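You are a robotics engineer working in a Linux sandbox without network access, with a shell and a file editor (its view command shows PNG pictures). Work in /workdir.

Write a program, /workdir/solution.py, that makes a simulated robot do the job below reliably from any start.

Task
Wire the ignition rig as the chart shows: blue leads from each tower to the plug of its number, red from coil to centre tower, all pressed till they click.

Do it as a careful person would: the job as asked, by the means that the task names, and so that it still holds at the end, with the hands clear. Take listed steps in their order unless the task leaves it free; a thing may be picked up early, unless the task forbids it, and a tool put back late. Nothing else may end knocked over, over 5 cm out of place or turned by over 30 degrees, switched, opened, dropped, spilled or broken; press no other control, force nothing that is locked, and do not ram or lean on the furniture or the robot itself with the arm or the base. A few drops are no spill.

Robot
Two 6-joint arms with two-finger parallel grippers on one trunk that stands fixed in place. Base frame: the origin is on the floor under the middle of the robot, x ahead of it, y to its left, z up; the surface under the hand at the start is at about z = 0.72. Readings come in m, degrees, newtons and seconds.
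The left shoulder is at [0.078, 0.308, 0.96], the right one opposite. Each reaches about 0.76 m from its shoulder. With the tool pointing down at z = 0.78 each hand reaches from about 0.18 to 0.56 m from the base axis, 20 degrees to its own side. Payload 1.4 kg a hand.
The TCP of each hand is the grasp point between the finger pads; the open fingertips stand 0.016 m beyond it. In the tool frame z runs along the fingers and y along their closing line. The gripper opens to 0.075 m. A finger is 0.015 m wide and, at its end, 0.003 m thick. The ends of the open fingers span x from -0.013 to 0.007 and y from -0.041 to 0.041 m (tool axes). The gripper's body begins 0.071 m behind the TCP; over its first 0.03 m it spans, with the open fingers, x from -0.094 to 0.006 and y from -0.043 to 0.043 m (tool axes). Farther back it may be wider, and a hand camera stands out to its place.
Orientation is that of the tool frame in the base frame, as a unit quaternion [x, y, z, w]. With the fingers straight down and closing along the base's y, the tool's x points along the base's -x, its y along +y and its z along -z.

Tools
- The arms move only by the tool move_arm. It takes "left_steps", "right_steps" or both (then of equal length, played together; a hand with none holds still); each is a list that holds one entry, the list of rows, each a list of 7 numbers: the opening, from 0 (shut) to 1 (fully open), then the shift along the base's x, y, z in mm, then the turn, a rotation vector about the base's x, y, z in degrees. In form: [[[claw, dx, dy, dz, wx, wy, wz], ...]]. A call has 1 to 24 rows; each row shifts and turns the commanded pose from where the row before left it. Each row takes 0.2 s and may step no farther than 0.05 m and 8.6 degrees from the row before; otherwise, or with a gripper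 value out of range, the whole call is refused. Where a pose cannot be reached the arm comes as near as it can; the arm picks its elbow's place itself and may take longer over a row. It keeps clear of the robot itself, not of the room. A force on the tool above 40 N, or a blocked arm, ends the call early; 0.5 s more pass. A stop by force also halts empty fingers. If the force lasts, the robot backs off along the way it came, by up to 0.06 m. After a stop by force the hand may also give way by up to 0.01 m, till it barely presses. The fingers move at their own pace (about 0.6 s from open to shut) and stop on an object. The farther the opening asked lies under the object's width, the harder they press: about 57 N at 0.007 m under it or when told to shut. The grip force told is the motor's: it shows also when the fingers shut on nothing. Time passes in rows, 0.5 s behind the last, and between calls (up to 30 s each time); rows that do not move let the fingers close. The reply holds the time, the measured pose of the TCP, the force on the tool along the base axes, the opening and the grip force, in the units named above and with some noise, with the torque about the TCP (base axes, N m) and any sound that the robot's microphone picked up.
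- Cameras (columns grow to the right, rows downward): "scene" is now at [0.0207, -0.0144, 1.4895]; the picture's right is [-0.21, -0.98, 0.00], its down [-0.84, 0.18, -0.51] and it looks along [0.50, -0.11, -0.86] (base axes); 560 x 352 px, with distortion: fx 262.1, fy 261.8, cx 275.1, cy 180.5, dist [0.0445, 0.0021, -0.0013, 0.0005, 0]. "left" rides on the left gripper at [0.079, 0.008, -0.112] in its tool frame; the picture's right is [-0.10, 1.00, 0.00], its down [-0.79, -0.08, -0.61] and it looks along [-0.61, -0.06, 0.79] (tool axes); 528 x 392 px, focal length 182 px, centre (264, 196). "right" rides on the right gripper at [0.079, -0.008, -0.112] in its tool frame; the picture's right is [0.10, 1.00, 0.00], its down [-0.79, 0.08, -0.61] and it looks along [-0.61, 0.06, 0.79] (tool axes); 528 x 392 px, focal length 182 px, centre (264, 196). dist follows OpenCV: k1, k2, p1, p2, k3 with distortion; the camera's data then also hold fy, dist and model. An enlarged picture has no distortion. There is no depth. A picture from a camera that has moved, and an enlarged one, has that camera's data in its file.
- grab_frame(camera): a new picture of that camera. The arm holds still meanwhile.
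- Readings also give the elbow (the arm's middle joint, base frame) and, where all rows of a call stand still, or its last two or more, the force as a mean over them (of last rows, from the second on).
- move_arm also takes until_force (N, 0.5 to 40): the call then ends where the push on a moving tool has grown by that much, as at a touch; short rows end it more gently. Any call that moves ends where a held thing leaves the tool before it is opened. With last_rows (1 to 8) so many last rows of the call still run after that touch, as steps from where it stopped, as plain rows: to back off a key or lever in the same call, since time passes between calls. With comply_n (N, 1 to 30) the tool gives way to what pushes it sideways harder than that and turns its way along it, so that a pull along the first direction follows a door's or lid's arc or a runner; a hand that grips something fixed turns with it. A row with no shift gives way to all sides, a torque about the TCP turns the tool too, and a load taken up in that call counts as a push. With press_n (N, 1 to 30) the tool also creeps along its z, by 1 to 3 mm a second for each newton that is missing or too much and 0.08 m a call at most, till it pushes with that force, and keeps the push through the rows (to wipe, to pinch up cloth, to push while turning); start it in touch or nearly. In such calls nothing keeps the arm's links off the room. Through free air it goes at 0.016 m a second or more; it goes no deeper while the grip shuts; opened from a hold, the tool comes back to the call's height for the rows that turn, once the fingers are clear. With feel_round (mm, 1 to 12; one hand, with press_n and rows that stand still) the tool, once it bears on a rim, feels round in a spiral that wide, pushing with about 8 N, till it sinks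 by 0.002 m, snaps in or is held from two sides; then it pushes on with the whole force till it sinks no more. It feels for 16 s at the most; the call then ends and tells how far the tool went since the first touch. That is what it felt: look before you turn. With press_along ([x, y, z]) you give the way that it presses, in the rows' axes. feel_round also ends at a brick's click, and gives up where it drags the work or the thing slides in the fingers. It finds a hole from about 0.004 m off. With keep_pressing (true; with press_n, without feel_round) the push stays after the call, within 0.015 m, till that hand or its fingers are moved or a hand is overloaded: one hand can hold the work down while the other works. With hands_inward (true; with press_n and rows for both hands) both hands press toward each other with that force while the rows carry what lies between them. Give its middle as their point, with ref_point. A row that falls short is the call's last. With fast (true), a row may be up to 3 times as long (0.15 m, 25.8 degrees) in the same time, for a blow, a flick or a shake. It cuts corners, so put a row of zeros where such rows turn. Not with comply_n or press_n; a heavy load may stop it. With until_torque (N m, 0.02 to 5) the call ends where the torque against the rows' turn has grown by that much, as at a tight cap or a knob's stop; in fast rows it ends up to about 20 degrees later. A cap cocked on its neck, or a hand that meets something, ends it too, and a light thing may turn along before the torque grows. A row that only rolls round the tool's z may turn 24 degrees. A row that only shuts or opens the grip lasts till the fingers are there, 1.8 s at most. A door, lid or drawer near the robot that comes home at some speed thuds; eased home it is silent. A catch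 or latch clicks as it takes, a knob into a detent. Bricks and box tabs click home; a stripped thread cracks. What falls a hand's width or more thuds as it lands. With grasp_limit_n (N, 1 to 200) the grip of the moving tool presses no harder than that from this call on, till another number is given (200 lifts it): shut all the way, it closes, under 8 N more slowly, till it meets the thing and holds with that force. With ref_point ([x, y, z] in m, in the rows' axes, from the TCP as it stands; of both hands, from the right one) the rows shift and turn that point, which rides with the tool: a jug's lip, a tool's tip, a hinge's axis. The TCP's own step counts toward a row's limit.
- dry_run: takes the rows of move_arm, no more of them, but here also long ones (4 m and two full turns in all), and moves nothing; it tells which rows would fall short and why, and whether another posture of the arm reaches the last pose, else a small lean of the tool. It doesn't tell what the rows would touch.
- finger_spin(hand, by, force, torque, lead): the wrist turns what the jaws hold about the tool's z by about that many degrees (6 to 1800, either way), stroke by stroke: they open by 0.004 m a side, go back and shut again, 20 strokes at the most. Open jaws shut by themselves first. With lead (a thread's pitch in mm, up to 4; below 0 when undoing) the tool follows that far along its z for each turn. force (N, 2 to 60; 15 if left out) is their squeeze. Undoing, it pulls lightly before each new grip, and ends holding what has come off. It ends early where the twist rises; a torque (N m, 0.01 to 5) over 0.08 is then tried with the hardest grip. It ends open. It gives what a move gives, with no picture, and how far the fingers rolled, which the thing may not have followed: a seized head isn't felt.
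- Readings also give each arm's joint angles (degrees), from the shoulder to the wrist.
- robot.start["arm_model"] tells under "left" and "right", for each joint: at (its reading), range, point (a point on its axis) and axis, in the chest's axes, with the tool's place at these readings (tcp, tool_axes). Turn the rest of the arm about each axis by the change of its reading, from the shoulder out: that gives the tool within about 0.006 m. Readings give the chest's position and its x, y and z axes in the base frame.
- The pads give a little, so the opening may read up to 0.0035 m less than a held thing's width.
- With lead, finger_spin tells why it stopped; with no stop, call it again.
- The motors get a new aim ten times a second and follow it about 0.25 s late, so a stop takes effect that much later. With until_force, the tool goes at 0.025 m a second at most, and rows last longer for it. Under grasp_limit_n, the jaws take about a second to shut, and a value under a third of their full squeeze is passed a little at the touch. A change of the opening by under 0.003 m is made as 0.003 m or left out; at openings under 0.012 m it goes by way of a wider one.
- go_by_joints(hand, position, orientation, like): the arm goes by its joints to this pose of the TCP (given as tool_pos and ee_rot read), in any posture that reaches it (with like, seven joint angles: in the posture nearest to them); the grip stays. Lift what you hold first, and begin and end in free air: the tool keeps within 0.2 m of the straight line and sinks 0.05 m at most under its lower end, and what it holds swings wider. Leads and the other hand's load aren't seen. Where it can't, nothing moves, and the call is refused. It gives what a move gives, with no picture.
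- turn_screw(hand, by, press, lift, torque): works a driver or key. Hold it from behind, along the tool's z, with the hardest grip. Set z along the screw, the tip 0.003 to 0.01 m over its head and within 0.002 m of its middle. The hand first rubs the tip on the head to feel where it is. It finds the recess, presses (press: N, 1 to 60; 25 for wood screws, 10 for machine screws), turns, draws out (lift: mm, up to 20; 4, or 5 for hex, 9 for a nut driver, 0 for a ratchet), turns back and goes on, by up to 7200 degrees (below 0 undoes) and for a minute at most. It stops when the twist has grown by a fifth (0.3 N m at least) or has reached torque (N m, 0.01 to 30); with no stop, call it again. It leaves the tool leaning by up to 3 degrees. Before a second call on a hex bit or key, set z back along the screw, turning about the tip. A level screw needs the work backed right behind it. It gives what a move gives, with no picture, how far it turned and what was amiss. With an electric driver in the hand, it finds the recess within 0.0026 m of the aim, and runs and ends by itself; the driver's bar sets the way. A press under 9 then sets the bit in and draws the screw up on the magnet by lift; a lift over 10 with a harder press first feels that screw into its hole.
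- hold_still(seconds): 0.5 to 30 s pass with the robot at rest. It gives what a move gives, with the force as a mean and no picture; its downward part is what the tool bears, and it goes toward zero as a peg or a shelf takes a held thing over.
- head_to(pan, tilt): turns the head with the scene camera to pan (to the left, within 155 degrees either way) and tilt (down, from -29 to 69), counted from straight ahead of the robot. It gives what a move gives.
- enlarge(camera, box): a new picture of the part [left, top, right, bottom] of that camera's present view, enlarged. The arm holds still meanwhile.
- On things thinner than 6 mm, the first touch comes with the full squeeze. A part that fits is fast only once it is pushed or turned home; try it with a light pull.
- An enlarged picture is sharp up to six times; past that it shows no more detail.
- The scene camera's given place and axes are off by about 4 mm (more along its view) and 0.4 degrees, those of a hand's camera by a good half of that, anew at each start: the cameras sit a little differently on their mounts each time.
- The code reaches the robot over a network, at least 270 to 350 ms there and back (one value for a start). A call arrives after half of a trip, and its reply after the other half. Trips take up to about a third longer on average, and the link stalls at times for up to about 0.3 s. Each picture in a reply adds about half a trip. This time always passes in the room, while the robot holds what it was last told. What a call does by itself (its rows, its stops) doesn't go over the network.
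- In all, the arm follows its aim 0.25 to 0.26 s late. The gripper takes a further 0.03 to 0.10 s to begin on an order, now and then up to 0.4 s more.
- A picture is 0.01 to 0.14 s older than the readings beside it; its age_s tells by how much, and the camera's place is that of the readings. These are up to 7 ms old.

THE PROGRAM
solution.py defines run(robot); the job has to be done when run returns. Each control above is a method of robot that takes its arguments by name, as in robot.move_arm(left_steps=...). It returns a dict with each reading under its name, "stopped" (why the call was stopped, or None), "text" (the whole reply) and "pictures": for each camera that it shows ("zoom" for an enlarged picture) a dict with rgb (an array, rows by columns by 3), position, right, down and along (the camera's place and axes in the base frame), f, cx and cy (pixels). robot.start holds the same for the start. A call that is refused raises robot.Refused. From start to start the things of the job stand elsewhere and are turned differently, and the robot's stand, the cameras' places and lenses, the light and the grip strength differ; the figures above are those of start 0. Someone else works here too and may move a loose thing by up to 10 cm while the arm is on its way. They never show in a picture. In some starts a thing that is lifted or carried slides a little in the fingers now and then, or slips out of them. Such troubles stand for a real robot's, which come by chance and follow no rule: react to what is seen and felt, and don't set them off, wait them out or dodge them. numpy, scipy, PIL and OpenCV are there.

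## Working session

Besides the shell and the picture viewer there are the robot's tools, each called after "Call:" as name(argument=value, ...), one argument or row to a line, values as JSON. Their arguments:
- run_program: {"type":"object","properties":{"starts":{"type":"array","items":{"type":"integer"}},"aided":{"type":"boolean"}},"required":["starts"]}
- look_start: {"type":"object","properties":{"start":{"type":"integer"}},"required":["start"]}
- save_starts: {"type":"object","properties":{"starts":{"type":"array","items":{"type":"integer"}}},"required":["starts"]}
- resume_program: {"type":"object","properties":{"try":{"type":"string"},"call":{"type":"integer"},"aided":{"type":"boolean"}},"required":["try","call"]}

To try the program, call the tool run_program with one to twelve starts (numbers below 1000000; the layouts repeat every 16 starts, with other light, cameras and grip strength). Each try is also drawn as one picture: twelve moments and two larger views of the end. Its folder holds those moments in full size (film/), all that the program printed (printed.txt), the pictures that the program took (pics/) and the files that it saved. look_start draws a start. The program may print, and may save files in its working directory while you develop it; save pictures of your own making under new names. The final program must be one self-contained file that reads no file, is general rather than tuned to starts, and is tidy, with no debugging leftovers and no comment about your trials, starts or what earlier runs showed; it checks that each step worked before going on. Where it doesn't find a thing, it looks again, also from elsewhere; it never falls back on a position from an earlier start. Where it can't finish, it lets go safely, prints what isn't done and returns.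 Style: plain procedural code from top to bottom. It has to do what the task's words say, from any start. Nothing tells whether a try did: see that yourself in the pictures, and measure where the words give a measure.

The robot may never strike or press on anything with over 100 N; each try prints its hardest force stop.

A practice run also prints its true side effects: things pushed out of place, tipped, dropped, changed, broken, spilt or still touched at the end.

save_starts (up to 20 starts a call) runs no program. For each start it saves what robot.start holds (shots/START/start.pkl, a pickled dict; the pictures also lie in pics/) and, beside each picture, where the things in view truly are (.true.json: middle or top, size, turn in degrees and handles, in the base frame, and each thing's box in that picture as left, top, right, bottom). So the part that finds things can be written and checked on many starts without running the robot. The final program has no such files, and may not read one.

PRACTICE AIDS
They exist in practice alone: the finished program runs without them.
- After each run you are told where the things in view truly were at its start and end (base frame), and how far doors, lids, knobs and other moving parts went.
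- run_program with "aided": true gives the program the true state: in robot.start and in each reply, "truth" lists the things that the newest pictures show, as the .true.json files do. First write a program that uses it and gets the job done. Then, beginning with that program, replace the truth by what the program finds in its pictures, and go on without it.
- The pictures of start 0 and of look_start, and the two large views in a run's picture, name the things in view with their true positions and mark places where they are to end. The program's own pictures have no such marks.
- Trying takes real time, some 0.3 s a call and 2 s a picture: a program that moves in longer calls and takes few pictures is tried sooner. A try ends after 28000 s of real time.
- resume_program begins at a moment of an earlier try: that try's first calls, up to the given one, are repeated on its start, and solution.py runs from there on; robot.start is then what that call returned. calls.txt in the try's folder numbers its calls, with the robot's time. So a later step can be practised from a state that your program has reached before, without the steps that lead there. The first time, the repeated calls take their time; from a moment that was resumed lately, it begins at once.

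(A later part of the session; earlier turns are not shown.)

```bash
cd /workdir && cat src/p2_cam.py src/p4_see.py
```

```text
# ---------------------------------------------------------------- cameras and calibration
# The calibration holds the rig's place (x, y, z, yaw), the scene camera's mounting error, and for
# each arm its joints' offsets, how they give under load, and its camera's mounting error.

SCENE_PART = slice(4, 10)
OFFSETS = {"left": slice(10, 16), "right": slice(28, 34)}
GIVE = {"left": slice(16, 22), "right": slice(34, 40)}
MOUNT_PART = {"left": slice(22, 28), "right": slice(40, 46)}
USUAL_GIVE = np.array([0.0, 0.0012, 0.001, 0.006, 0.009, 0.005])
CALIBRATION_SPREAD = np.r_[0.05, 0.05, 0.002, 0.1, 0.004, 0.004, 0.006, [0.006] * 3,
                           np.tile(np.r_[[0.011] * 3, [0.03] * 3, 0.4 * USUAL_GIVE + 1e-5, [0.0025] * 3, [0.004] * 3], 2)]
SCENE_PLAY = np.r_[[0.0002] * 3, [0.0003] * 3]
JOINT_PLAY = np.array([0.003, 0.002, 0.002, 0.0026, 0.0026, 0.003])
MOUNT = {hand: frame([-0.6094, -0.06 * s, 0.7906], np.array([-0.098 * s, 0.9952, 0.0]), [0.0795, 0.0078 * s, -0.1116])
         for hand, s in SIDE.items()}


def rig_pose(calibration=None):
    c = S.calibration if calibration is None else calibration
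    return pose(turn(2, c[3]), c[:3])


def to_rig(points):
    T = rig_pose()
    return (points - T[:3, 3]) @ T[:3, :3]


def socket_place(name):
    return carry(rig_pose(), SOCKETS[name])


def mount(hand, calibration=None):
    c = S.calibration if calibration is None else calibration
    return MOUNT[hand] @ nudge(c[MOUNT_PART[hand]])


def joint_error(hand, load, calibration):
    return calibration[OFFSETS[hand]] + (USUAL_GIVE + calibration[GIVE[hand]]) * load


def camera_pose(view, calibration, play=np.zeros(6)):
    if view.camera == "scene":
        return view.told @ nudge(calibration[SCENE_PART] + play)
    q = view.joints + joint_error(view.camera, view.load, calibration) + play
    return forward(view.camera, q) @ mount(view.camera, calibration)


def read_joints(hand, T):
    """The joint angles, as the robot reads them, at which it reads its tool to be at T."""
    q = joints_for(hand, T)
    return np.radians(S.last[hand + "_joint angles"])[[0, 1, 3, 4, 5, 6]] if np.isnan(q).any() else q


def make_view(camera, picture):
    """A picture with its camera's data; view.T is the calibrated pose of the camera."""
    told = frame(picture["along"], np.asarray(picture["right"], float), picture["position"])
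    view = SimpleNamespace(camera=camera, rgb=np.asarray(picture["rgb"]), told=told, f=picture["f"],
                           centre=np.array([picture["cx"], picture["cy"]], float))
    view.size = np.array(view.rgb.shape[1::-1])
    view.slack = 0.0012 if camera == "scene" else 0.003
    if camera != "scene":
        view.joints = read_joints(camera, told @ inverse(MOUNT[camera]))
        view.load = gravity_load(camera, view.joints)
    view.T = camera_pose(view, S.calibration)
    return view


def project(view, points, T=None):
    T = view.T if T is None else T
    local = (np.asarray(points, float) - T[:3, 3]) @ T[:3, :3]
    return view.centre + view.f * local[..., :2] / np.maximum(local[..., 2:], 1e-3)


def depth(view, points):
    return (points - view.T[:3, 3]) @ view.T[:3, 2]


def rays(view, pixels):
    flat = (np.asarray(pixels, float) - view.centre) / view.f
    return unit(np.concatenate([flat, np.ones(flat.shape[:-1] + (1,))], -1) @ view.T[:3, :3].T)


def at_height(view, pixels, z):
    d = rays(view, pixels)
    return view.T[:3, 3] + d * (z - view.T[2, 3]) / np.minimum(d[..., 2:], -1e-3)


def inside(view, pixels, border=0):
    return ((pixels >= border) & (pixels <= view.size - 1 - border)).all(-1)


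def sample(image, pixels, outside=0.0):
    """Bilinear samples of a float32 image at an array of pixel positions."""
    flat = np.asarray(pixels, np.float32).reshape(-1, 2)
    count = len(flat)
    flat = np.vstack([flat, np.zeros((1024 - count % 1024, 2), np.float32)]).reshape(-1, 1024, 2)
    got = cv2.remap(image, flat, None, cv2.INTER_LINEAR, borderValue=(outside,) * 4)
    return got.reshape((-1,) + image.shape[2:])[:count].reshape(np.shape(pixels)[:-1] + image.shape[2:])


def camera_now(camera):
    if camera == "scene":
        return S.scene.told @ nudge(S.calibration[SCENE_PART])
    return tool(camera) @ mount(camera)


def look(camera, points, margin, most=6.0):
    """An enlarged picture that holds the points with a margin around them."""
    whole = S.scene if camera == "scene" else S.hand_view
    points = np.reshape(points, (-1, 3))
    T = camera_now(camera)
    pixels = np.clip(project(whole, points, T), 0, whole.size)
    pad = margin * whole.f / np.maximum((points - T[:3, 3]) @ T[:3, 2], 0.05)[:, None]
    low, high = (pixels - pad).min(0), (pixels + pad).max(0)
    size = whole.size * np.clip(((high - low) / whole.size).max(), 1 / most, 1.0)
    corner = np.clip((low + high - size) / 2, 0, whole.size - size)
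    box = [int(round(v)) for v in np.r_[corner, corner + size]]
    view = make_view(camera, call("enlarge", camera=camera, box=box)["pictures"]["zoom"])
    view.scale = view.f / max(depth(view, points).mean(), 0.05)  # pixels to the metre
    if camera != "scene":  # the camera's place is newer than the arm's last reading
        S.read[camera] = view.told @ inverse(MOUNT[camera])
    return view


def in_sight(camera, point):
    """Whether a camera has the point in its picture, with no part of the robot in the way."""
    whole, T = S.scene if camera == "scene" else S.hand_view, camera_now(camera)
    eye = T[:3, 3] + 0.04 * unit(point - T[:3, 3])
    clear = all(sight_gap(eye, point, *arm_balls(hand, joints(hand), opening(hand))) > 0 for hand in SIDE)
    return clear and dot(point - eye, T[:3, 2]) > 0 and inside(whole, project(whole, point, T), 12)


def dark_holes(view):
    """Dark ellipses in a picture, as rows of x, y and longer diameter in pixels."""
    grey = cv2.GaussianBlur(view.rgb.max(2).astype(np.float32), (0, 0), 0.6)
    groups = []
    for level in (28, 36, 46, 58, 72, 88, 105, 125, 150, 175):
        contours, tree = cv2.findContours((grey < level).astype(np.uint8), cv2.RETR_CCOMP, cv2.CHAIN_APPROX_NONE)
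        for k, contour in enumerate(contours):
            if tree[0, k, 3] >= 0 or not 8 <= len(contour) <= 330:
                continue
            (x, y), (a, b), _ = cv2.fitEllipse(contour)
            if not (min(a, b) >= max(3, 0.3 * max(a, b)) and 0.9 < cv2.contourArea(contour) / (np.pi * a * b / 4) < 1.1):
                continue
            same = [g for g in groups if abs(g[0][0] - x) + abs(g[0][1] - y) < 0.3 * g[0][2] + 1]
            if same:
                same[0].append((x, y, max(a, b) + 1))
            else:
                groups.append([(x, y, max(a, b) + 1)])
    return np.array([g[len(g) // 2] for g in groups if len(g) >= 2]).reshape(-1, 3)


def pair_up(pixels, holes, tolerance):
    """Indices of the expected pixels that have a hole near them, and of those holes."""
    d = norm(pixels[:, None] - holes[None, :, :2])
    near = np.flatnonzero(d.min(1) < tolerance)
    return near, d.argmin(1)[near]


def slopes(function, x, step=1e-5):
    value = function(x)
    return value, np.stack([(function(x + step * e) - value) / step for e in np.eye(len(x))], -1)


def update_calibration(measure, noise, extra_spread):
    """Iterated Kalman update; measure(calibration, extra) gives residuals that should vanish."""
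    count = len(S.calibration)
    prior = np.r_[S.calibration, 0 * extra_spread]
    P = np.diag(np.r_[np.zeros(count), extra_spread ** 2])
    P[:count, :count] = S.covariance
    x = prior.copy()
    for _ in range(3):
        r, J = slopes(lambda v: measure(v[:count], v[count:]), x)
        innovation = J @ P @ J.T + noise ** 2 * np.eye(len(r))
        gain = np.linalg.solve(innovation, J @ P).T
        surprise = J @ (x - prior) - r
        x = prior + gain @ surprise
    if surprise @ np.linalg.solve(innovation, surprise) > 4 * len(r) + 40:
        return None
    S.calibration = x[:count]
    P = (P - gain @ J @ P)[:count, :count]
    S.covariance = (P + P.T) / 2
    return x[count:]


def register(view, search=0.02, least=5):
    """Match the rig's holes in a picture, refine the calibration and pin the picture's pose to the rig."""
    holes = dark_holes(view)
    marks = carry(rig_pose(), LANDMARKS)
    expected = project(view, marks)
    if len(holes) < least:
        return False
    best = (np.array([], int),) * 2
    for k in np.flatnonzero(inside(view, expected, -search * view.f)):
        for hole in holes[norm(holes[:, :2] - expected[k]) < search * view.f]:
            seen, aimed = rays(view, hole[:2]), rays(view, expected[k])
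            for roll in (0.0,) if search < 0.05 else (0.0, -0.03, 0.03, -0.06, 0.06):
                T = pose(rotation(np.cross(seen, aimed) + roll * aimed) @ view.T[:3, :3], view.T[:3, 3])
                pairs = pair_up(project(view, marks, T), holes, min(0.015, search / 2) * view.f)
                if len(pairs[0]) > len(best[0]):
                    best = pairs
    i, j = best
    leeway = search * np.r_[[0.1] * 3, [0.5] * 3]
    for tolerance in (0.01 * view.f + 1, 0.003 * view.f + 1, 1.2):
        if len(i) < least:
            return False
        fit = least_squares(lambda e: np.r_[(project(view, marks[i], view.T @ nudge(e)) - holes[j, :2]).ravel() / 0.4,
                                            e / leeway], np.zeros(6), loss="soft_l1", x_scale=0.01)
        i, j = pair_up(project(view, marks, view.T @ nudge(fit.x)), holes, tolerance)
    if len(i) < least:
        return False

    def measure(calibration, play):
        T = camera_pose(view, calibration, play)
        return (project(view, carry(rig_pose(calibration), LANDMARKS[i]), T) - holes[j, :2]).ravel()

    play = update_calibration(measure, 0.35, SCENE_PLAY if view.camera == "scene" else JOINT_PLAY)
    if play is not None:
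        view.T, view.slack = camera_pose(view, S.calibration, play), 0.0008
    return play is not None


def rig_guess(view):
    """The rig's x, y and yaw that explain the most holes of a scene picture, and how many they are."""
    holes = dark_holes(view)
    towers = np.array([place for name, place in SOCKETS.items() if name.startswith("tower")])
    tops = at_height(view, holes[:, :2], towers[0, 2])
    best = (0, None)
    for a, b in permutations(range(len(holes)), 2):
        seen = tops[b] - tops[a]
        if a > b or norm(seen) > 0.09:
            continue
        for m, n in permutations(range(6), 2):
            known = towers[n] - towers[m]
            if abs(norm(seen) - norm(known)) < 0.003:
                yaw = (np.arctan2(seen[1], seen[0]) - np.arctan2(known[1], known[0]) + np.pi) % (2 * np.pi) - np.pi
                place = np.r_[(tops[a] - turn(2, yaw) @ towers[m])[:2], 0.0, yaw]
                count = len(pair_up(project(view, carry(rig_pose(place), LANDMARKS)), holes, 0.007 * view.f)[0])
                if count > best[0] and abs(yaw) < np.pi / 2:
                    best = (count, place)
    return best


def find_rig():
    """Find the rig by its brown cap and the pattern of its holes, and aim the head at it."""
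    pan, tilt = S.last["head pan, tilt"]
    for aim in ((pan, tilt), (0, 58), (35, 55), (-35, 55)):
        point_head(*aim)
        view = S.scene
        r, g, b = np.moveaxis(view.rgb.astype(np.float32), -1, 0)
        places = at_height(view, np.stack(np.meshgrid(*map(np.arange, view.size)), -1), 0.8)
        brown = (r > 1.6 * g) & (r > 1.7 * b) & (r > 40) & (norm(places[..., :2] - [0.3, 0]) < 0.45)
        density = cv2.GaussianBlur(brown.astype(np.float32), (0, 0), 0.025 * view.f)
        for _ in range(3):
            cap = places[np.unravel_index(density.argmax(), density.shape)]
            density[norm(places - cap) < 0.1] = 0
            close = look("scene", cap, 0.15)
            count, place = rig_guess(close)
            if count < 10:
                continue
            S.calibration[:4] = place
            middle = carry(rig_pose(), [0.03, 0.02, 0.85]) - view.T[:3, 3]
            point_head(np.degrees(np.arctan2(middle[1], middle[0])), np.degrees(np.arctan2(-middle[2], norm(middle[:2]))))
            if register(look("scene", carry(rig_pose(), LANDMARKS[:14]), 0.025), 0.03, 8):
                register(look("scene", carry(rig_pose(), LANDMARKS), 0.025))
                return True
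    return False


def point_head(pan, tilt):
    call("head_to", pan=float(pan), tilt=float(np.clip(tilt, -29, 69)))
    S.scene = make_view("scene", call("grab_frame", camera="scene")["pictures"]["scene"])


def viewing_poses(hand, target, near, far, rise=(0.55, 1.0), count=6000):
    """Random joint angles, clear of everything, from which the hand's camera sees the target past its fingers."""
    up = S.random.uniform(*rise, (count, 1))
    away = heading(S.random.uniform(0, 2 * np.pi, count)) * np.sqrt(1 - up * up) + up * UP
    eye = target + away * S.random.uniform(near, far, (count, 1))
    sight = frame(-away, S.random.normal(size=(count, 3)), eye)
    sight = sight @ pose(turn(0, -S.random.uniform(0.38, 0.52, count)), np.zeros(3))
    q = joints_for(hand, sight @ inverse(mount(hand)))
    q = q[joint_room(hand, q) > 0.08][:400]
    clear = room_gaps(hand, q, FULL_OPENING).min(-1) > 0.055
    return q[clear & (arms_gap(hand, q, FULL_OPENING, joints(OTHER[hand]), FULL_OPENING) > 0.05)]


def calibrate_arm(hand):
    """Look at the rig from postures that differ as much as they can."""
    target = carry(rig_pose(), [0.02, 0.0, 0.81])
    options = viewing_poses(hand, target, 0.22, 0.4)
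    visited, good = [joints(hand)], 0
    for _ in range(10):
        if good >= 6 or not len(options):
            break
        novelty = np.min([norm((options - q) * [1, 1, 1, 1, 1, 0.7]) for q in visited], 0)
        q = options[novelty.argmax()]
        visited.append(q)
        if travel({hand: q}):
            view = look(hand, carry(rig_pose(), LANDMARKS[:14]), 0.03)
            good += register(view, 0.16 if good < 2 else 0.06, 7)
    return good >= 3



# ---------------------------------------------------------------- seeing boots
# A boot's frame has its origin in the middle of the barrel, z along the pin and the tail toward -x.

PIN_TIP = np.array([0.0, 0.0, 0.028])
PIN_MIDDLE = np.array([0.0, 0.0, 0.02])
TAIL_END = np.array([-0.023, 0.0, -0.0045])
BOOT_TOP = np.array([0.0, 0.0, -0.012])
BARREL_BASE = 0.012
PITCH = 0.00025  # of the grid on which a socket's top is searched
BODY, BRASS, CABLE = range(3)


def rings(axis, through, profile):
    """Points on circles about a line along a coordinate axis; the profile lists station and radius."""
    a = np.linspace(0, 2 * np.pi, 24, endpoint=False)
    points = [np.roll(np.c_[0 * a + station, r * np.cos(a), r * np.sin(a)], axis, 1) for station, r in profile]
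    return np.vstack(points) + through


# Each part: its colour, its surface, and how many points mark its outline.
BOOT_PARTS = (
    (BODY, rings(2, 0, [(-0.012, 0.007), (-0.009, 0.0085), (0.0105, 0.0085), (0.012, 0.008)]), 40),
    (BODY, rings(0, TAIL_END * UP, [(0.0, 0.0062), (-0.008, 0.006), (-0.023, 0.0044)]), 28),
    (BRASS, rings(2, 0, [(0.012, 0.0028), (0.0265, 0.0028), (0.028, 0.0018)]), 36),
    (CABLE, rings(0, TAIL_END * UP, [(-0.023, 0.0029), (-0.029, 0.0029)]), 16))
OUTLINE_COLOUR = np.concatenate([[colour] * count for colour, _, count in BOOT_PARTS])


def spread_directions(count):
    k = np.arange(count) + 0.5
    z = 1 - 2 * k / count
    return heading(2.399963 * k) * np.sqrt(1 - z * z)[:, None] + z[:, None] * UP


def colours(view):
    """How blue, red, brassy, yellow (as brass that mirrors red things is too) and dark each pixel is."""
    if not hasattr(view, "colours"):
        r, g, b = np.moveaxis(np.log(cv2.GaussianBlur(view.rgb.astype(np.float32), (0, 0), 0.7) + 6), -1, 0)
        view.colours = {
            "blue": np.clip((b - r - 0.3) / 0.5, 0, 1) * np.clip((b - g - 0.12) / 0.12, 0, 1),
            "red": np.clip((r - g - 0.25) / 0.55, 0, 1) * np.clip((b - g + 0.2 * (r - g) + 0.04) / 0.08, 0, 1),
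            "brass": np.clip((g - b - 0.2) / 0.35, 0, 1) * np.clip((0.55 * (g - b) - (r - g) + 0.04) / 0.08, 0, 1),
            "yellow": np.clip((g - b - 0.3 - 0.25 * np.maximum(r - g, 0)) / 0.2, 0, 1),
            "dark": np.clip((5.2 - np.maximum(np.maximum(r, g), b)) / 0.7, 0, 3)}
    return view.colours


def boot_outline(sight):
    """Points on a boot's outline as seen along sight, their outward normals, and which of them show."""
    across = frame(sight, np.roll(sight, 1) * [1, -2, 3] + 0.01, np.zeros(3))[:3, :2]
    canvas = np.full((160, 160), -1, np.int16)
    points, normals = [], []
    for k in sorted(range(4), key=lambda k: -[0, 0, sight[2], -sight[0]][k]):
        hull = cv2.convexHull((BOOT_PARTS[k][1] @ across * 2000 + 80).astype(np.float32))
        cv2.fillConvexPoly(canvas, (hull * 16).astype(np.int32), BOOT_PARTS[k][0], shift=4)
    for _, surface, count in BOOT_PARTS:
        loop = surface[cv2.convexHull((surface @ across * 2000).astype(np.float32), returnPoints=False)[:, 0]]
        loop = np.vstack([loop, loop[:1]])
        gone = np.r_[0, np.cumsum(norm(np.diff(loop @ across, axis=0)))]
        at = (np.arange(count) + 0.5) / count * gone[-1]
        points.append(np.stack([np.interp(at, gone, c) for c in loop.T], -1))
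        normals.append(unit(np.cross(np.diff(loop, axis=0)[np.searchsorted(gone, at) - 1], sight)))
    points, normals = np.vstack(points), np.vstack(normals)
    within, beyond = (canvas[tuple(np.rint((points + d * normals) @ across * 2000 + 80).astype(int).T[::-1])]
                      for d in (-0.0008, 0.0008))
    cut_end = (points[:, 0] < -0.0285)
    return points, normals, (within == OUTLINE_COLOUR) & (beyond != OUTLINE_COLOUR) & ~cut_end


SIGHTS = spread_directions(400)
OUTLINES = [np.array(part) for part in zip(*map(boot_outline, SIGHTS))]


def outline_match(view, colour, poses, outline, reach):
    """For each pose and outline point, how clearly the picture changes colour there (at most 1)."""
    maps = colours(view)
    layers = np.dstack([maps["dark" if colour == "blue" else "red"], maps["brass"], maps[colour]])
    points, normals, shown = outline
    local = (inverse(view.T) @ poses).astype(np.float32)
    values = []
    for d in (-min(reach, 0.002), reach):
        p = (points + d * normals).astype(np.float32) @ np.swapaxes(local[:, :3, :3], 1, 2) + local[:, None, :3, 3]
        pixels = view.centre.astype(np.float32) + view.f * p[..., :2] / np.maximum(p[..., 2:], 0.01)
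        values.append(sample(layers, pixels, np.nan)[:, np.arange(len(OUTLINE_COLOUR)), OUTLINE_COLOUR])
    return np.nan_to_num(np.clip(np.minimum(values[0] - values[1], 2 * values[0] - 0.4), -0.3, 1)) * shown


def likely_boots(views, colour, poses, count):
    """The few poses, all unlike each other, that fit the pictures best."""
    score = 0
    for view in views:
        nearest = (dot((unit(poses[:, :3, 3] - view.T[:3, 3]))[:, None], np.swapaxes(poses[:, :3, :3], 1, 2)) @ SIGHTS.T).argmax(1)
        score = score + outline_match(view, colour, poses, [part[nearest] for part in OUTLINES], 0.003).sum(1)
    found = []
    for _ in range(count):
        found.append(poses[score.argmax()])
        score[norm(carry(poses, TAIL_END) - carry(found[-1], TAIL_END)) < 0.018] = -np.inf
    return found


def fit_boot(views, colour, start, spread, trust=None, pivot=np.zeros(3)):
    """Refine a boot's pose; the first view counts as exact and the others may be off a little.

    Spread is how far to search along and about the boot's own axes through the pivot, and trust how far it may stray.
    Gives the pose and, for each view, the share of the outline that was found and how far off the view is.
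    """
    slack = np.repeat([0.0015 if view.camera == views[0].camera else 0.003 for view in views[1:]], 3)
    trust = np.r_[np.full(6, 9.0) if trust is None else trust, slack]
    mean, covariance = np.zeros(len(trust)), np.diag(np.r_[spread, slack] ** 2)
    for reach in np.geomspace(0.003, 0.0006, 14):
        tries = S.random.multivariate_normal(mean, covariance, 260, method="cholesky")
        tries[0] = mean
        poses = start @ pose(rotation(tries[:, 3:6]), tries[:, :3] + pivot) @ pose(np.eye(3), -pivot)
        score, shares = -0.7 * dot(tries / trust, tries / trust), []
        for k, view in enumerate(views):
            outline = boot_outline(unit(poses[0, :3, 3] - view.T[:3, 3]) @ poses[0, :3, :3])
            moved = shifted(poses, tries[:, 3 + 3 * k:6 + 3 * k] * (k > 0))
            match = outline_match(view, colour, moved, outline, max(reach, 1.3 * depth(view, start[:3, 3]) / view.f)).sum(1)
            score = score + match
            shares.append(match[0] / outline[2].sum())
        best = tries[np.argsort(-score)[:26]]
        covariance = 0.35 * covariance + 0.65 * (best - mean).T @ (best - mean) / len(best)
        mean = best.mean(0)
    return start @ shifted(nudge(mean[:6]), pivot) @ pose(np.eye(3), -pivot), np.array(shares), np.r_[0, 0, 0, mean[6:]].reshape(-1, 3)


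def brass_rays(view):
    """Lines of sight to the brassy spots of a picture that have the size of a pin."""
    _, _, stats, centres = cv2.connectedComponentsWithStats((colours(view)["brass"] > 0.4).astype(np.uint8))
    area = stats[1:, cv2.CC_STAT_AREA] / view.scale ** 2
    order = np.argsort(-area)
    return rays(view, centres[1:][order[(area[order] > 5e-6) & (area[order] < 3e-4)][:80]])


def colour_near(views, places, kind, reach):
    """The share of the pictures that show a colour near each place; a place outside a picture counts half."""
    total = 0.0
    for view in views:
        apart = cv2.distanceTransform((colours(view)[kind] < 0.5).astype(np.uint8), cv2.DIST_L2, 3)
        got = sample(apart, project(view, places), np.nan) * depth(view, places) / view.f
        total = total + np.nan_to_num(np.exp(-(got / reach) ** 4), nan=0.5)
    return total / len(views)


def find_pins(views, colour, region):
    """Places in a region where the pictures agree on a brassy spot near a lead, the likeliest first."""
    eyes, sights = [view.T[:3, 3] for view in views], [brass_rays(view) for view in views]
    places = [np.zeros((0, 3))]
    for i, j in combinations(range(len(views)), 2):
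        a, b, span = sights[i][:, None], sights[j], eyes[j] - eyes[i]
        c = dot(a, b)
        on_a = eyes[i] + a * ((dot(a, span) - c * dot(b, span)) / (1.000001 - c * c))[..., None]
        on_b = eyes[j] + b * dot(on_a - eyes[j], b)[..., None]
        places.append(((on_a + on_b) / 2)[(np.abs(c) < 0.96) & (norm(on_a - on_b) < 0.009)])
    places = np.vstack(places)
    places, pins = places[region(places)], []
    score = (colour_near(views, places, "brass", 0.009) + colour_near(views, places, colour, 0.055)
             + colour_near(views, places, "dark" if colour == "blue" else "red", 0.018))
    while len(places) and score.max() > 1.8:
        group = norm(places - places[score.argmax()]) < 0.012
        pins.append(places[group].mean(0))
        places, score = places[~group], score[~group]
    return pins


def ring_templates(scale):
    """What the edges of a socket's hole, sleeve and top look like from above: by direction, and in all."""
    x, y = np.meshgrid(*[np.arange(-44, 45) * PITCH / scale] * 2)
    r, angle = np.hypot(x, y), np.arctan2(y, x)
    band = sum(weight * np.exp(-((r - radius) / 0.0004) ** 2) / radius for radius, weight in ((0.0039, 1.0), (0.0047, 0.6), (0.00905, 0.8)))
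    return [(band * part / band.sum()).astype(np.float32) for part in (np.cos(2 * angle), np.sin(2 * angle), 1.0)]


RING_SCALES = np.linspace(0.944, 1.056, 9)
RINGS = [ring_templates(scale) for scale in RING_SCALES]


def peak(score, within):
    """Weights that average over the places whose score is near the best."""
    weight = np.maximum(score - score.max() + within, 0)
    return weight / weight.sum()


def beside_boots(view, boots):
    """A picture that is 0 where the boots show and 1 elsewhere."""
    free = np.ones(view.rgb.shape[:2], np.float32)
    for B in boots:
        for _, surface, _ in BOOT_PARTS:
            cv2.fillConvexPoly(free, cv2.convexHull(project(view, carry(B, surface)).astype(np.int32)), 0)
    return free


def cable_over(view, place, radius, boots=(), thickest=1.0):
    """How much of a level disc a picture shows covered by cable, beside the boots; red counts once the red lead is in.

    Cables that look thicker than the given radius are nearer to the camera and don't count.
    """
    disc = np.vstack([r * heading(np.arange(0, 2 * np.pi, 0.0005 / r)) for r in np.arange(0.0005, radius, 0.0005)])
    cable = (colours(view)["blue"] > 0.4) | ((colours(view)["red"] > 0.75) & ({"coil", "centre tower"} <= set(S.plugged)))
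    limit = thickest * view.f / depth(view, place)
    thin = cv2.distanceTransform(cable.astype(np.uint8), cv2.DIST_L2, 5) < limit
    cable &= thin.all() or cv2.distanceTransform(thin.astype(np.uint8), cv2.DIST_L2, 5) > 1.5 * limit
    return sample(beside_boots(view, boots) * cable, project(view, place + disc)).mean()


def find_hole(view, guess, reach, boots=()):
    """Where a socket's hole is, with the range taken from its size, and how clearly it shows (at most 0.8) past the boots."""
    steps = np.arange(-95, 96) * PITCH
    grid = guess + np.stack(np.broadcast_arrays(steps, steps[:, None], 0.0), -1)
    glare = cv2.erode((view.rgb.min(2) > 248).astype(np.uint8), np.ones((7, 7), np.uint8))
    pixels = project(view, grid)
    shown = cv2.erode(sample(beside_boots(view, boots) * (1 - glare), pixels), np.ones((5, 5)))
    flat = cv2.GaussianBlur(sample(np.log(view.rgb.astype(np.float32) + 25), pixels), (0, 0), 0.8)
    gx, gy = (cv2.Sobel(flat, -1, *order, scale=0.125) for order in ((1, 0), (0, 1)))
    weight = shown / (dot(gx, gx) + dot(gy, gy) + 0.001)
    images = weight * (dot(gx, gx) - dot(gy, gy)), 2 * weight * dot(gx, gy), shown
    cosine, sine, seen = np.swapaxes([[cv2.filter2D(image, -1, part) for image, part in zip(images, ring)] for ring in RINGS], 0, 1)
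    score = (cosine + sine) / (seen + 0.25) * (norm(grid - guess) < reach)
    weight, eye = peak(score, 0.04), view.T[:3, 3]
    scale = 1 + (weight.sum((1, 2)) @ RING_SCALES - 1) * np.clip((score.max() - 0.35) / 0.25, 0.2, 1)
    return eye + (np.tensordot(weight.sum(0), grid, 2) - eye) / scale, score.max()


def centre_pin(view, colour, B):
    """The shift across the line of sight that lays a boot's pin on its picture, and the share of its outline that is found."""
    sight = unit(carry(B, PIN_TIP) - view.T[:3, 3])
    steps = np.arange(-12, 13) * 0.0002
    shifts = np.stack(np.meshgrid(steps, steps), -1).reshape(-1, 2) @ frame(sight, B[:3, 0], sight)[:3, :2].T
    outline = boot_outline(sight @ B[:3, :3])
    weight = np.where(OUTLINE_COLOUR == BRASS, 1.0, 0.03) * outline[2]
    score = sum(outline_match(view, colour, shifted(B, shifts), outline, reach) for reach in (0.0004, 0.0009)) @ weight / (2 * weight.sum())
    return peak(score - 6000 * dot(shifts, shifts), 0.05) @ shifts, score.max()


def boot_views(hand, B, margin):
    """Close pictures of a boot from a hand's camera and from each other camera that sees it."""
    others = [camera for camera in ("scene", OTHER[hand]) if in_sight(camera, carry(B, PIN_TIP / 2))
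              and not (camera in S.held and sight_gap(camera_now(camera)[:3, 3], B[:3, 3], (tool(camera) @ S.held[camera])[None, :3, 3], 0.02) < 0)]
    return [look(camera, carry(B, np.array([PIN_TIP, TAIL_END, -PIN_TIP / 2])), margin) for camera in [hand] + others]
```

```bash
cd /workdir && cat src/p5_trace.py src/p6_pick.py; python3 -c "import black" ; python3 -c "import yapf"; python3 -c "import pyflakes"; python3 --version
```

```text
# ---------------------------------------------------------------- seeing cables

CABLE_RADIUS = 0.003
CABLE_LENGTH = 0.3
STEP = 0.006
BENDS = np.array([(0.0, 0.0)] + [(bend, 2 * np.pi * k / count) for bend, count in ((0.11, 6), (0.24, 9), (0.42, 11), (0.65, 12), (0.9, 14))
                                 for k in range(count)])


def find_chart():
    """Place the chart by the line along which its pale board meets the bench."""
    xs, ys = np.arange(0.17, 0.42, 0.002), np.arange(-0.32, 0.32, 0.004)
    ground = carry(rig_pose(), np.stack(np.broadcast_arrays(xs, ys[:, None], TABLE_Z), -1).reshape(-1, 3))
    view = look("scene", ground[::40], 0.01)
    r, g, b = np.moveaxis(sample(view.rgb.astype(np.float32), project(view, ground)).reshape(len(ys), -1, 3) + 1, -1, 0)
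    warmth = r / b / np.median((r / b)[:, :25])
    pale = ((warmth > 1.15) & (warmth < 1.7) & (g > np.median(g[:, :25]))).astype(float)
    edge = ndimage.correlate1d(pale, np.r_[[-1.0] * 5, [0.5] * 10] / 5, 1, origin=-2)
    feet = np.c_[xs[edge.argmax(1)], ys][edge.max(1) > 0.75]
    best = feet[:0]
    for yaw in np.arange(-0.4, 0.4, 0.01):
        ahead = feet @ [np.cos(yaw), np.sin(yaw)]
        for level in ahead[::6]:
            on_line = feet[np.abs(ahead - level) < 0.004]
            if len(on_line) > len(best):
                best = on_line
    if len(best) >= 35:
        slope, x = np.polyfit(best[:, 1], best[:, 0], 1)
        y = (best[0, 1] + best[-1, 1]) / 2
        S.chart = (x + slope * y, y, -np.arctan(slope), max(0.22, 0.44 - (best[-1, 1] - y)))


def ridge(view, colour):
    """Distance in pixels to the edge of the cable's colour, positive inside it; and where things may hide it."""
    mask = (colours(view)[colour] > 0.5).astype(np.uint8)
    within = cv2.distanceTransform(mask, cv2.DIST_L2, 5)
    distance = cv2.GaussianBlur(np.clip(within - cv2.distanceTransform(1 - mask, cv2.DIST_L2, 5), -60, 60), (0, 0), 0.6)
    widest = view.scale * (0.011 if colour == "blue" else 0.007)
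    blob = cv2.distanceTransform((within < widest).astype(np.uint8), cv2.DIST_L2, 5) < widest + 2
    hidden = (colours(view)["dark"] > 1.3) | (colours(view)["red" if colour == "blue" else "blue"] > 0.5)
    return np.dstack([distance, blob | (hidden & (mask == 0))]).astype(np.float32)


def cable_score(views, ridges, points):
    """How well the pictures agree that the points lie on the middle of a cable (at most 1)."""
    total = 0.0
    for view, image in zip(views, ridges):
        got = sample(image, project(view, points), np.nan)
        value = np.clip(got[..., 0] * depth(view, points) / view.f / CABLE_RADIUS + 0.15, -1.3, 1)
        total = total + np.nan_to_num(value * (1 - got[..., 1]) - 0.1 * got[..., 1], nan=-0.1)
    return total / len(views)


def crest_pixels(image, most):
    """Pixels on the middle of the cables in a picture."""
    distance = image[..., 0] * (1 - image[..., 1])
    pixels = np.argwhere((distance > 0.8) & (distance >= cv2.dilate(distance, np.ones((3, 3))) - 0.2))[:, ::-1]
    return pixels[::len(pixels) // most + 1]


def align_views(views):
    """Shift each picture's camera a little, so that all agree on the cables that the first one shows."""
    heights = TABLE_Z + CABLE_RADIUS + np.arange(0, 0.04, 0.0015)
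    ridges = [np.maximum(ridge(view, "blue"), ridge(view, "red")) * np.float32([1, 0]) for view in views]
    points = np.stack([at_height(views[0], crest_pixels(ridges[0], 250), z) for z in heights], 1)
    if len(points) < 20:
        return
    grid = np.array([(x, y, 0) for x in range(-7, 8) for y in range(-7, 8) if x * x + y * y < 55]) * 0.0013
    scores = [cable_score([view], [image], points - grid[:, None, None]).clip(-0.3) for view, image in zip(views[1:], ridges[1:])]
    chosen = np.zeros((len(scores),) + points.shape[:2])
    raised = 0.25 * np.minimum((heights - heights[0]) / 0.006, 1)
    shifts = {}
    for _ in range(3):
        for k in np.argsort([view.slack for view in views[1:]]):
            fit = (scores[k] + chosen.sum(0) - chosen[k] - raised).max(2).mean(1)
            shifts[k] = (fit - 0.012 * (norm(grid) / views[k + 1].slack) ** 2).argmax()
            chosen[k] = scores[k][shifts[k]]
    for k, index in shifts.items():
        views[k + 1].T = shifted(views[k + 1].T, grid[index])


def follow(views, ridges, start, directions):
    """Follow a cable from a point by a beam search. Gives the points of its middle line."""
    paths = np.tile(start, (len(directions), 1, 1))
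    fan = heading(BENDS[:, 1]) * np.sin(BENDS[:, :1]) + np.cos(BENDS[:, :1]) * UP
    aloft = bench_distance(start[None])[0] > 0.04  # there no other cables mislead, so sharp hooks are believed
    bending = 1.3 * BENDS[:, 0] ** 2 / (1 + 2.0 * aloft * BENDS[:, 0] ** 2)
    gains, best, line = np.zeros(len(paths)), 0.0, paths[0]
    for step in range(int(CABLE_LENGTH / STEP) + 1):
        ways = fan @ np.swapaxes(frame(directions, np.roll(directions, 1, 1) * [1, -2, 3] + 0.01, start)[:, :3, :3], 1, 2)
        ahead = paths[:, -1:] + STEP * ways
        gain = gains[:, None] + cable_score(views, ridges, ahead) - 0.25 - bending - 150 * np.maximum(TABLE_Z + 0.001 - ahead[..., 2], 0)
        order = np.argsort(-gain, None)[:900]
        ahead, ways, gain, parents = ahead.reshape(-1, 3)[order], ways.reshape(-1, 3)[order], gain.ravel()[order], order // len(BENDS)
        if step > 2:
            gain = gain - 250 * np.maximum(0.009 - norm(paths[parents, :-2] - ahead[:, None]).min(1), 0)
        order = np.argsort(-gain)
        cells = np.floor(ahead[order] / 0.0016) @ [1, 1e3, 1e6] + np.floor(ways[order] / 0.35) @ [1e9, 1e10, 1e11]
        kept = order[np.sort(np.unique(cells, return_index=True)[1])[:130]]
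        paths, directions, gains = np.concatenate([paths[parents[kept]], ahead[kept, None]], 1), ways[kept], gain[kept]
        if gains[0] > best:
            best, line = gains[0], paths[0]
        if gains[0] < best - 2.0:
            break
    return line.copy()


def explain(views, ridges, points, radius=CABLE_RADIUS + 0.001):
    """Mark the points of a traced cable in the pictures as something that may hide other cables."""
    for view, image in zip(views, ridges):
        known = np.zeros(image.shape[:2], np.uint8)
        for point in points:
            if depth(view, point) > 0.03:
                centre = tuple(int(16 * u) for u in project(view, point).clip(-999, 999))
                cv2.circle(known, centre, int(16 * radius * view.f / depth(view, point)), 1, -1, shift=4)
        image[..., 1] = np.maximum(image[..., 1], known * (image[..., 0] > -1))


def loose_pixels(view, colour, known):
    """The pixels on the middle of cables of a colour, other than the cables whose points are known."""
    image = ridge(view, colour)
    explain([view], [image], known, 0.009)
    return crest_pixels(image, 2000)


def trace_cables(views, colour, region):
    """The middle lines of the cables of one colour in a region."""
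    ridges = [ridge(view, colour) for view in views]
    points = np.vstack([view.T[:3, 3] + rays(view, crest_pixels(image, 300))[:, None] * np.arange(0.12, 1.1, 0.002)[:, None]
                        for view, image in zip(views[:3], ridges)])
    if not len(points):
        return []
    possible = region(points)
    score = np.full(possible.shape, -1.0)
    score[possible] = cable_score(views, ridges, points[possible])
    seeds = points[np.arange(len(points)), score.argmax(1)][score.max(1) > 0.4]
    seeds = seeds[bench_distance(seeds) > np.where(seeds[:, 2] > 0.75, 0.001, -0.003)]
    lines = []
    for _ in range(30):
        score = cable_score(views, ridges, seeds)
        if not len(seeds) or score.max() < 0.4:
            break
        support = np.exp(-(norm(seeds[:, None] - seeds) / 0.03) ** 2) @ (score > 0.4)
        seed = seeds[(score * np.minimum(support, 12)).argmax()]
        line = follow(views, ridges, seed, spread_directions(30))
        for _ in range(2):
            if len(line) > 4:
                line = follow(views, ridges, line[-1], unit(line[-3:-2] - line[-1]))
        seeds = seeds[norm(seeds - seed) > 0.008]
        if len(line) >= 6 and np.median(bench_distance(line)) > -0.002:
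            line[1:-1] = (line[:-2] + 2 * line[1:-1] + line[2:]) / 4
            lines.append(line)
            explain(views, ridges, denser(line))
    return lines


def trace_from_boot(views, ridges, B):
    """The cable that leaves a boot's tail."""
    return follow(views, ridges, carry(B, TAIL_END), SIGHTS[SIGHTS @ B[:3, 0] < -0.8])


def find_boots(views, colour, region):
    """The boots in a region, each with the cable that leaves it. The pictures are shifted to agree on them."""
    turns = (frame(spread_directions(130), np.array([0.3, 0.5, 0.8]), np.zeros(3))[:, None, :3, :3]
             @ turn(2, np.radians(np.arange(0, 360, 20)))).reshape(-1, 3, 3)
    ridges = [ridge(view, colour) for view in views]

    def fitted(start):
        B, shares, shifts = fit_boot(views, colour, start, np.array([0.003] * 3 + [0.2, 0.2, 0.3]))
        moved = [SimpleNamespace(**{**vars(view), "T": shifted(view.T, -shift)}) for view, shift in zip(views, shifts)]
        share = np.sort(shares)[-3:].mean()
        line = trace_from_boot(moved, ridges, B) if share > 0.35 else []
        return SimpleNamespace(pose=B, line=line, share=share, shifts=shifts * (shares > 0.4)[:, None], shares=shares,
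                               spots=np.array([project(view, B[:3, 3]) / view.scale for view in moved]),
                               merit=share + 0.15 * min(len(line) / 10, 1))

    boots = []
    for pin in find_pins(views, colour, region)[:8]:
        if any(norm(carry(boot.pose, PIN_MIDDLE) - pin) < 0.015 for boot in boots):
            continue
        fits = [fitted(start) for start in likely_boots(views, colour, pose(turns, pin - turns @ PIN_MIDDLE), 2)]
        boot = max(fits, key=lambda fit: fit.merit)
        if boot.share > 0.33 and boot.merit < 0.85:
            fits += [fitted(boot.pose @ pose(turn(2, roll), np.zeros(3))) for roll in np.radians([60, 120, 180, 240, 300])]
            boot = max(fits, key=lambda fit: fit.merit)
        say('   boot %.2f %d' % (boot.share, len(boot.line)))
        if boot.share > 0.45 and len(boot.line) > 5:
            boots = [other for other in boots if other.merit > boot.merit or not same_boot(boot, other)]
            if not any(same_boot(boot, other) for other in boots):
                boots.append(boot)
                for view, shift in zip(views, boot.shifts):
                    view.T = shifted(view.T, -shift / len(boots))
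    return boots


def same_boot(a, b):
    """Whether two finds are one boot: they share a place, the cable that leaves them, or their outline in some picture."""
    apart = norm(a.pose[:3, 3] - b.pose[:3, 3])
    shared = np.median(norm(a.line[4:14, None] - denser(b.line[:24])).min(1))
    alike = (norm(a.spots - b.spots) < 0.004) & (np.minimum(a.shares, b.shares) > 0.45)
    return apart < 0.012 or (apart < 0.04 and shared < 0.005) or alike.any()


def denser(line):
    at = np.arange(0, len(line) - 0.9, 0.25)
    return np.stack([np.interp(at, np.arange(len(line)), c) for c in line.T], -1)


def survey(hand, centre, half):
    """Pictures of a patch of the bench from the scene camera and from several places of a hand's camera."""
    corners = centre + np.array([[x, y, z] for x in (-1, 1) for y in (-1, 1) for z in (0, 1)]) * np.r_[half, 0.04]
    views = [look("scene", corners, 0.01)]
    register(views[0], 0.01, 6)
    S.claw[hand] = FULL_OPENING
    options = viewing_poses(hand, centre, 0.27, 0.36)
    eyes = unit((forward(hand, options) @ mount(hand))[:, :3, 3] - centre)
    visited = [unit(views[0].T[:3, 3] - centre)]
    for _ in range(7):
        if len(views) == 5 or not len(options):
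            break
        novelty = np.min([norm(eyes - eye) for eye in visited], 0).clip(max=0.6)
        k = (novelty + 0.6 * eyes[:, 2] - 0.1 * norm(options - joints(hand))).argmax()
        visited.append(eyes[k])
        if travel({hand: options[k]}):
            views.append(look(hand, corners, 0.0))
            register(views[-1], 0.035, 5)
    align_views(views)
    return views


# ---------------------------------------------------------------- picking a lead up by its cable

PICK_OPENING = 0.018
PATCH = np.array([0.2, 0.15])  # half the sides of a patch of the bench that is searched at once
FINGERTIPS = np.array([[x, y * (PICK_OPENING / 2 + 0.001), 0.016] for x in (-0.007, 0.005) for y in (-1, 1)])


def backed(T, distance):
    """The tool's pose drawn back along its fingers."""
    return shifted(T, -np.asarray(distance)[..., None] * T[..., :3, 2])


def holds_cable(hand):
    return 0.0025 < opening(hand) < 0.0075


def pinch_poses(line):
    """Ways to pinch a cable, as tool poses, their places on the line and their costs."""
    k, sign, tilt, lean = (a.ravel() for a in np.meshgrid(
        np.arange(2, len(line) - 2), (1, -1), np.radians([-20, 0, 15, 30, 42]), np.radians([-36, -18, 0, 18, 36])))
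    along = unit(line[k + 2] - line[k - 2])
    T = frame(-UP, sign[:, None] * along, line[k]) @ pose(turn(0, lean) @ turn(1, -tilt), np.zeros(3))
    T = T @ pose(np.eye(3), [0.001, 0, -0.007])
    sunk = np.maximum(-0.0035 - bench_distance(carry(T, FINGERTIPS)).min(-1), 0) / -T[:, 2, 2]
    beside = bench_distance(carry(backed(T, sunk), FINGERTIPS * [1, 1.1, 1]) + 0.008 * UP).min(-1)
    cost = 0.6 * tilt ** 2 + 2.2 * lean ** 2 + 3 * along[:, 2] ** 2 + 60 * sunk + 500 * np.maximum(0.004 - beside, 0) + 2 * (beside < 0)
    good = (sunk < 0.0085) & (np.abs(along[:, 2]) < 0.75)
    return backed(T, sunk)[good], k[good], cost[good]


def best_pinch(line, others, place_costs):
    """The cheapest way to pinch a cable without meeting the others: its cost, the hand and the pose."""
    T, k, cost = pinch_poses(line)
    local = carry(inverse(T), np.vstack([line] + others))
    near = box_distance(np.abs(local[..., 0] + 0.002) - 0.008, np.abs(local[..., 1]) - PICK_OPENING / 2 - 0.003, local[..., 2] - 0.016)
    near[:, :len(line)][np.abs(np.arange(len(line)) - k[:, None]) < 8] = 1
    cost = cost + place_costs[k] + 250 * np.maximum(0.012 - near.min(1), 0)
    cost = cost + 1.5 * sum(norm(line[k] - place) < 0.025 for place in S.missed)
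    best = (np.inf, None, None)
    for hand in SIDE:
        q, above = joints_for(hand, T), joints_for(hand, backed(T, 0.055))
        room = np.minimum(np.minimum(joint_room(hand, q), joint_room(hand, above)), q[:, 2] - 0.4)
        index = np.flatnonzero(room > 0.05)
        total = cost[index] + 2 * np.maximum(0.25 - room[index], 0)
        index, total = index[np.argsort(total)[:400]], np.sort(total)[:400]
        if len(index):
            gaps = room_gaps(hand, q[index], PICK_OPENING)
            body, fingers = gaps[:, 2 * len(FINGER_BALLS):].min(1), gaps[:, :2 * len(FINGER_BALLS)].min(1)
            shanks = gaps[:, :2 * len(FINGER_BALLS)][:, np.tile(FINGER_BALLS[:, 2] < 0, 2)].min(1)
            total = (total + 60 * np.maximum(0.025 - body, 0) + 400 * np.maximum(0.005 - shanks, 0)
                     + 99 * ((body < 0.008) | (fingers < -0.006)))
            total = total + 40 * np.maximum(0.015 - strand_gap(hand, q[index], PICK_OPENING), 0)
            if total.min() < best[0]:
                best = (total.min(), hand, T[index[total.argmin()]])
    return best


def boot_places(line):
    """About where the boots lie that a traced cable ends in."""
    return np.array([line[end] + 0.02 * unit(line[end] - line[near]) for end, near in ((0, 2), (-1, -3))])


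def cover_cost(other, line):
    """How likely another cable is to come along with a lead: it may lie across it, over its boots, or under its pins."""
    apart, to_boots = denser(other)[:, None] - line, denser(other)[:, None] - boot_places(line)
    crossing = norm(apart[..., :2]) < 0.005
    return max(1.0 + 5.0 * (apart[crossing][:, 2].max() > 0.003) if crossing.any() else 0,
               2.8 * ((norm(to_boots[..., :2]) < 0.022) & (to_boots[..., 2] > 0.002)).any())


def on_rig(points):
    """From 0 to 1, how likely it is that plugged cables will come to lie over the points."""
    x, y, _ = np.moveaxis(to_rig(points), -1, 0)
    return np.clip(1 - box_distance(np.abs(x - 0.02) - 0.14, np.abs(y) - 0.14, -1.0) / 0.04, 0, 1)


def reached_by(names, points):
    """Whether points are so near to the plugged ends of a lead that its cable may pass through them."""
    ends = [carry(S.plugged[name], TAIL_END - [0.02, 0, 0]) for name in names if name in S.plugged]
    return sum(norm(points - end) for end in ends) < CABLE_LENGTH - 0.03 if ends else np.zeros(points.shape[:-1], bool)


def within_reach(points, colour):
    """Whether the cable of any plugged lead of a colour may pass through the points."""
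    return np.any([reached_by(names, points) for names, kind in JOBS if kind == colour], 0)


def is_plugged(line):
    tails = [carry(B, TAIL_END) for B in S.plugged.values()]
    if any(norm(line - tail).min() < 0.015 for tail in tails):
        return True
    return len(S.strands) > 0 and np.mean(cKDTree(S.strands).query(line)[0] < 0.006) > 0.5


def pinch_cable(pick):
    """Pinch a cable, after a close look at where it lies now, and lift it a little. Gives whether the hand has it."""
    hand, T = pick.hand, pick.pose
    rest(OTHER[hand])
    S.claw[hand] = PICK_OPENING
    if not travel({hand: joints_for(hand, backed(T, 0.055))}):
        return False
    glide({hand: backed(T, 0.035)})
    settle(hand, backed(T, 0.035), tolerance=0.002)
    points = pick.cables[norm(pick.cables - T[:3, 3]) < 0.04]
    view = look(hand, points, 0.02)
    steps = np.arange(-0.01, 0.0101, 0.001)
    shifts = (steps[:, None, None] * T[:3, 1] + steps[::2, None] * T[:3, 0]).reshape(-1, 3)
    score = cable_score([view], [ridge(view, pick.colour)], points + shifts[:, None]).clip(-0.2).mean(1)
    k = (score - 2000 * dot(shifts, shifts)).argmax()
    if score[k] > 0.3:
        T = shifted(T, shifts[k] * [1, 1, 0])
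        settle(hand, backed(T, 0.02), tolerance=0.0015)
        glide({hand: T}, 0.04, until_force=20)
        set_grip(hand, 0.0)
        if holds_cable(hand):
            glide({hand: shifted(T, pick.lift * UP)}, 0.04)
        if holds_cable(hand):
            return True
        set_grip(hand, PICK_OPENING)
    S.missed.append(T[:3, 3])
    glide({hand: backed(T, 0.055)})
    return False


def lifting_costs(line, others):
    """For each point of a loose cable, how poor a place it is to lift the lead by."""
    from_end = STEP * np.minimum(np.arange(len(line)), np.arange(len(line))[::-1])
    off_place = np.abs(from_end - 0.04) if S.tangles % 3 == 2 else np.maximum(0.11 - from_end, 0)  # a hook that is lifted first sheds its load
    boots = np.vstack([boot_places(other) for other in [line] + others])
    return (450 * np.minimum(off_place, 0.11) ** 2 + 60 * np.maximum(0.04 - norm(line[:, None] - boots).min(1), 0)
            + 99 * (norm(line[:, None] - S.strands) < 0.009).any(1))


def pick_options(found, colour_costs, region):
    """The ways to pick up one of the traced cables within a region, for the colours that are wanted."""
    options = []
    for colour, colour_cost in colour_costs.items():
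        for line in found[colour]:
            others = [other for lines in found.values() for other in lines if other is not line]
            doubtful = within_reach(line, colour)
            surely_loose = np.sum(~doubtful) > 9
            if len(line) <= (10 if colour == "blue" else 22) or (not surely_loose and is_plugged(line)):
                continue
            cost, hand, T = best_pinch(line, others, lifting_costs(line, others) + 99 * ~region(line) + 2.0 * doubtful)
            cost += colour_cost + sum(cover_cost(other, line) for other in others) + 12 * max(0.27 - STEP * len(line), 0)
            cost += 1.5 * S.tangles * S.random.random() - 7.5 * (norm(line[:, None, :2] - S.in_the_way[:, :2]) < 0.045).any()
            if surely_loose:
                cost -= 1.2 * on_rig(line).max() + 3.2 * on_rig(line).mean()
            else:
                cost += 10 + 5 * sum(norm(line - place).min() < 0.015 for place in S.missed)
            if cost < 50:
                options.append(SimpleNamespace(cost=cost, hand=hand, pose=T, colour=colour, line=line, lift=0.03,
                                               cables=np.vstack(found[colour])))
    return options


def options_around(centre, colour_costs):
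    """Look at a patch of the bench. Gives the ways to pick up a lead there."""
    looker = min(SIDE, key=lambda hand: norm(centre[:2] - [0.06, 0.3 * SIDE[hand]]))
    views = survey(looker, centre, PATCH)

    def in_patch(points):
        return (np.abs(points[..., :2] - centre[:2]) < PATCH + 0.03).all(-1) & (points[..., 2] > TABLE_Z) & (points[..., 2] < 0.9)

    found = {colour: trace_cables(views, colour, in_patch) for colour in COLOURS}
    options = pick_options(found, colour_costs, in_patch)
    keep('pick', views, found, options)
    say('options', to_rig(centre)[:2].round(2), [(o.colour[0], round(o.cost, 1)) for o in options])
    return options


def unexplained_cable(view, colour, known):
    """The places on the bench before which a scene picture shows other cable than the known one, and whether it may be plugged."""
    pixels = loose_pixels(view, colour, known)
    pixels = pixels[bench_distance(at_height(view, pixels, TABLE_Z + 0.01)) > -0.04]
    doubtful = np.any([within_reach(at_height(view, pixels, z), colour) for z in np.arange(0.73, 0.9, 0.02)], 0)
    return at_height(view, pixels, TABLE_Z + 0.01), doubtful


def patch_to_search(colour_costs, side, searched):
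    """The middle of the least searched patch with the most loose cable, above all on the rig and on one side of it."""
    rest(*SIDE)
    view = look("scene", carry(rig_pose(), [[x, y, TABLE_Z] for x in (-0.2, 0.35) for y in (-0.4, 0.45)]), 0.0)
    seen = {colour: unexplained_cable(view, colour, S.strands) for colour in COLOURS}
    S.loose = np.vstack([places[~doubtful | ~on_rig(places).astype(bool)] for places, doubtful in seen.values()])
    S.seen_before = np.vstack([unexplained_cable(view, colour, S.strands[:0])[0] for colour in COLOURS])
    keep('patch', view, seen)
    if len(S.in_the_way) and not searched:
        return np.r_[S.in_the_way[:, :2].mean(0), TABLE_Z + 0.005]
    centres = np.array([(x, y) for x in np.arange(-0.04, 0.2, 0.03) for y in np.arange(-0.26, 0.29, 0.03)])
    amount = 30 * np.abs(centres[:, 1])
    for colour, cost in colour_costs.items():
        places, doubtful = seen[colour]
        spots = to_rig(places)[:, :2]
        weight = np.where(doubtful, 0.1, 1 + 8 * on_rig(places) * (not searched) + (spots[:, 1] * side > 0)) * np.exp(-0.5 * cost)
        amount = amount + np.exp(-(((spots - centres[:, None]) / (0.8 * PATCH)) ** 4).sum(-1)) @ weight
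    for place in searched:
        amount = amount * (1 - 0.85 * np.exp(-(norm((centres - to_rig(place)[:2]) / [0.3, 0.2])) ** 2))
    return carry(rig_pose(), np.r_[centres[amount.argmax()], TABLE_Z + 0.005])


def fetch(colour_costs, side):
    """Pick up the loose lead that is easiest to get; the longer the search, the worse a one will do. Gives the pick, or None."""
    searched, options = [], []
    for good_enough in (3.3, 8, 9, 14, 20, 50, 50, 50):
        searched.append(patch_to_search(colour_costs, side, searched))
        options += options_around(searched[-1], colour_costs)
        pick = min(options, key=lambda option: option.cost, default=None)
        if pick and pick.cost < good_enough:
            say('pick', pick.hand, pick.colour, round(pick.cost, 1), to_rig(pick.pose[:3, 3]).round(2))
            if pinch_cable(pick):
                S.in_the_way = np.zeros((0, 3))
                S.loose = S.loose[cKDTree(pick.line[:, :2]).query(S.loose[:, :2])[0] > 0.012]
                return pick
            say('pick missed')
            searched, options = searched[:-2], []
    return None
Python 3.13.15Traceback (most recent call last):
  File "<string>", line 1, in <module>
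    import black
ModuleNotFoundError: No module named 'black'
Traceback (most recent call last):
  File "<string>", line 1, in <module>
    import yapf
ModuleNotFoundError: No module named 'yapf'
Traceback (most recent call last):
  File "<string>", line 1, in <module>
    import pyflakes
ModuleNotFoundError: No module named 'pyflakes'
```

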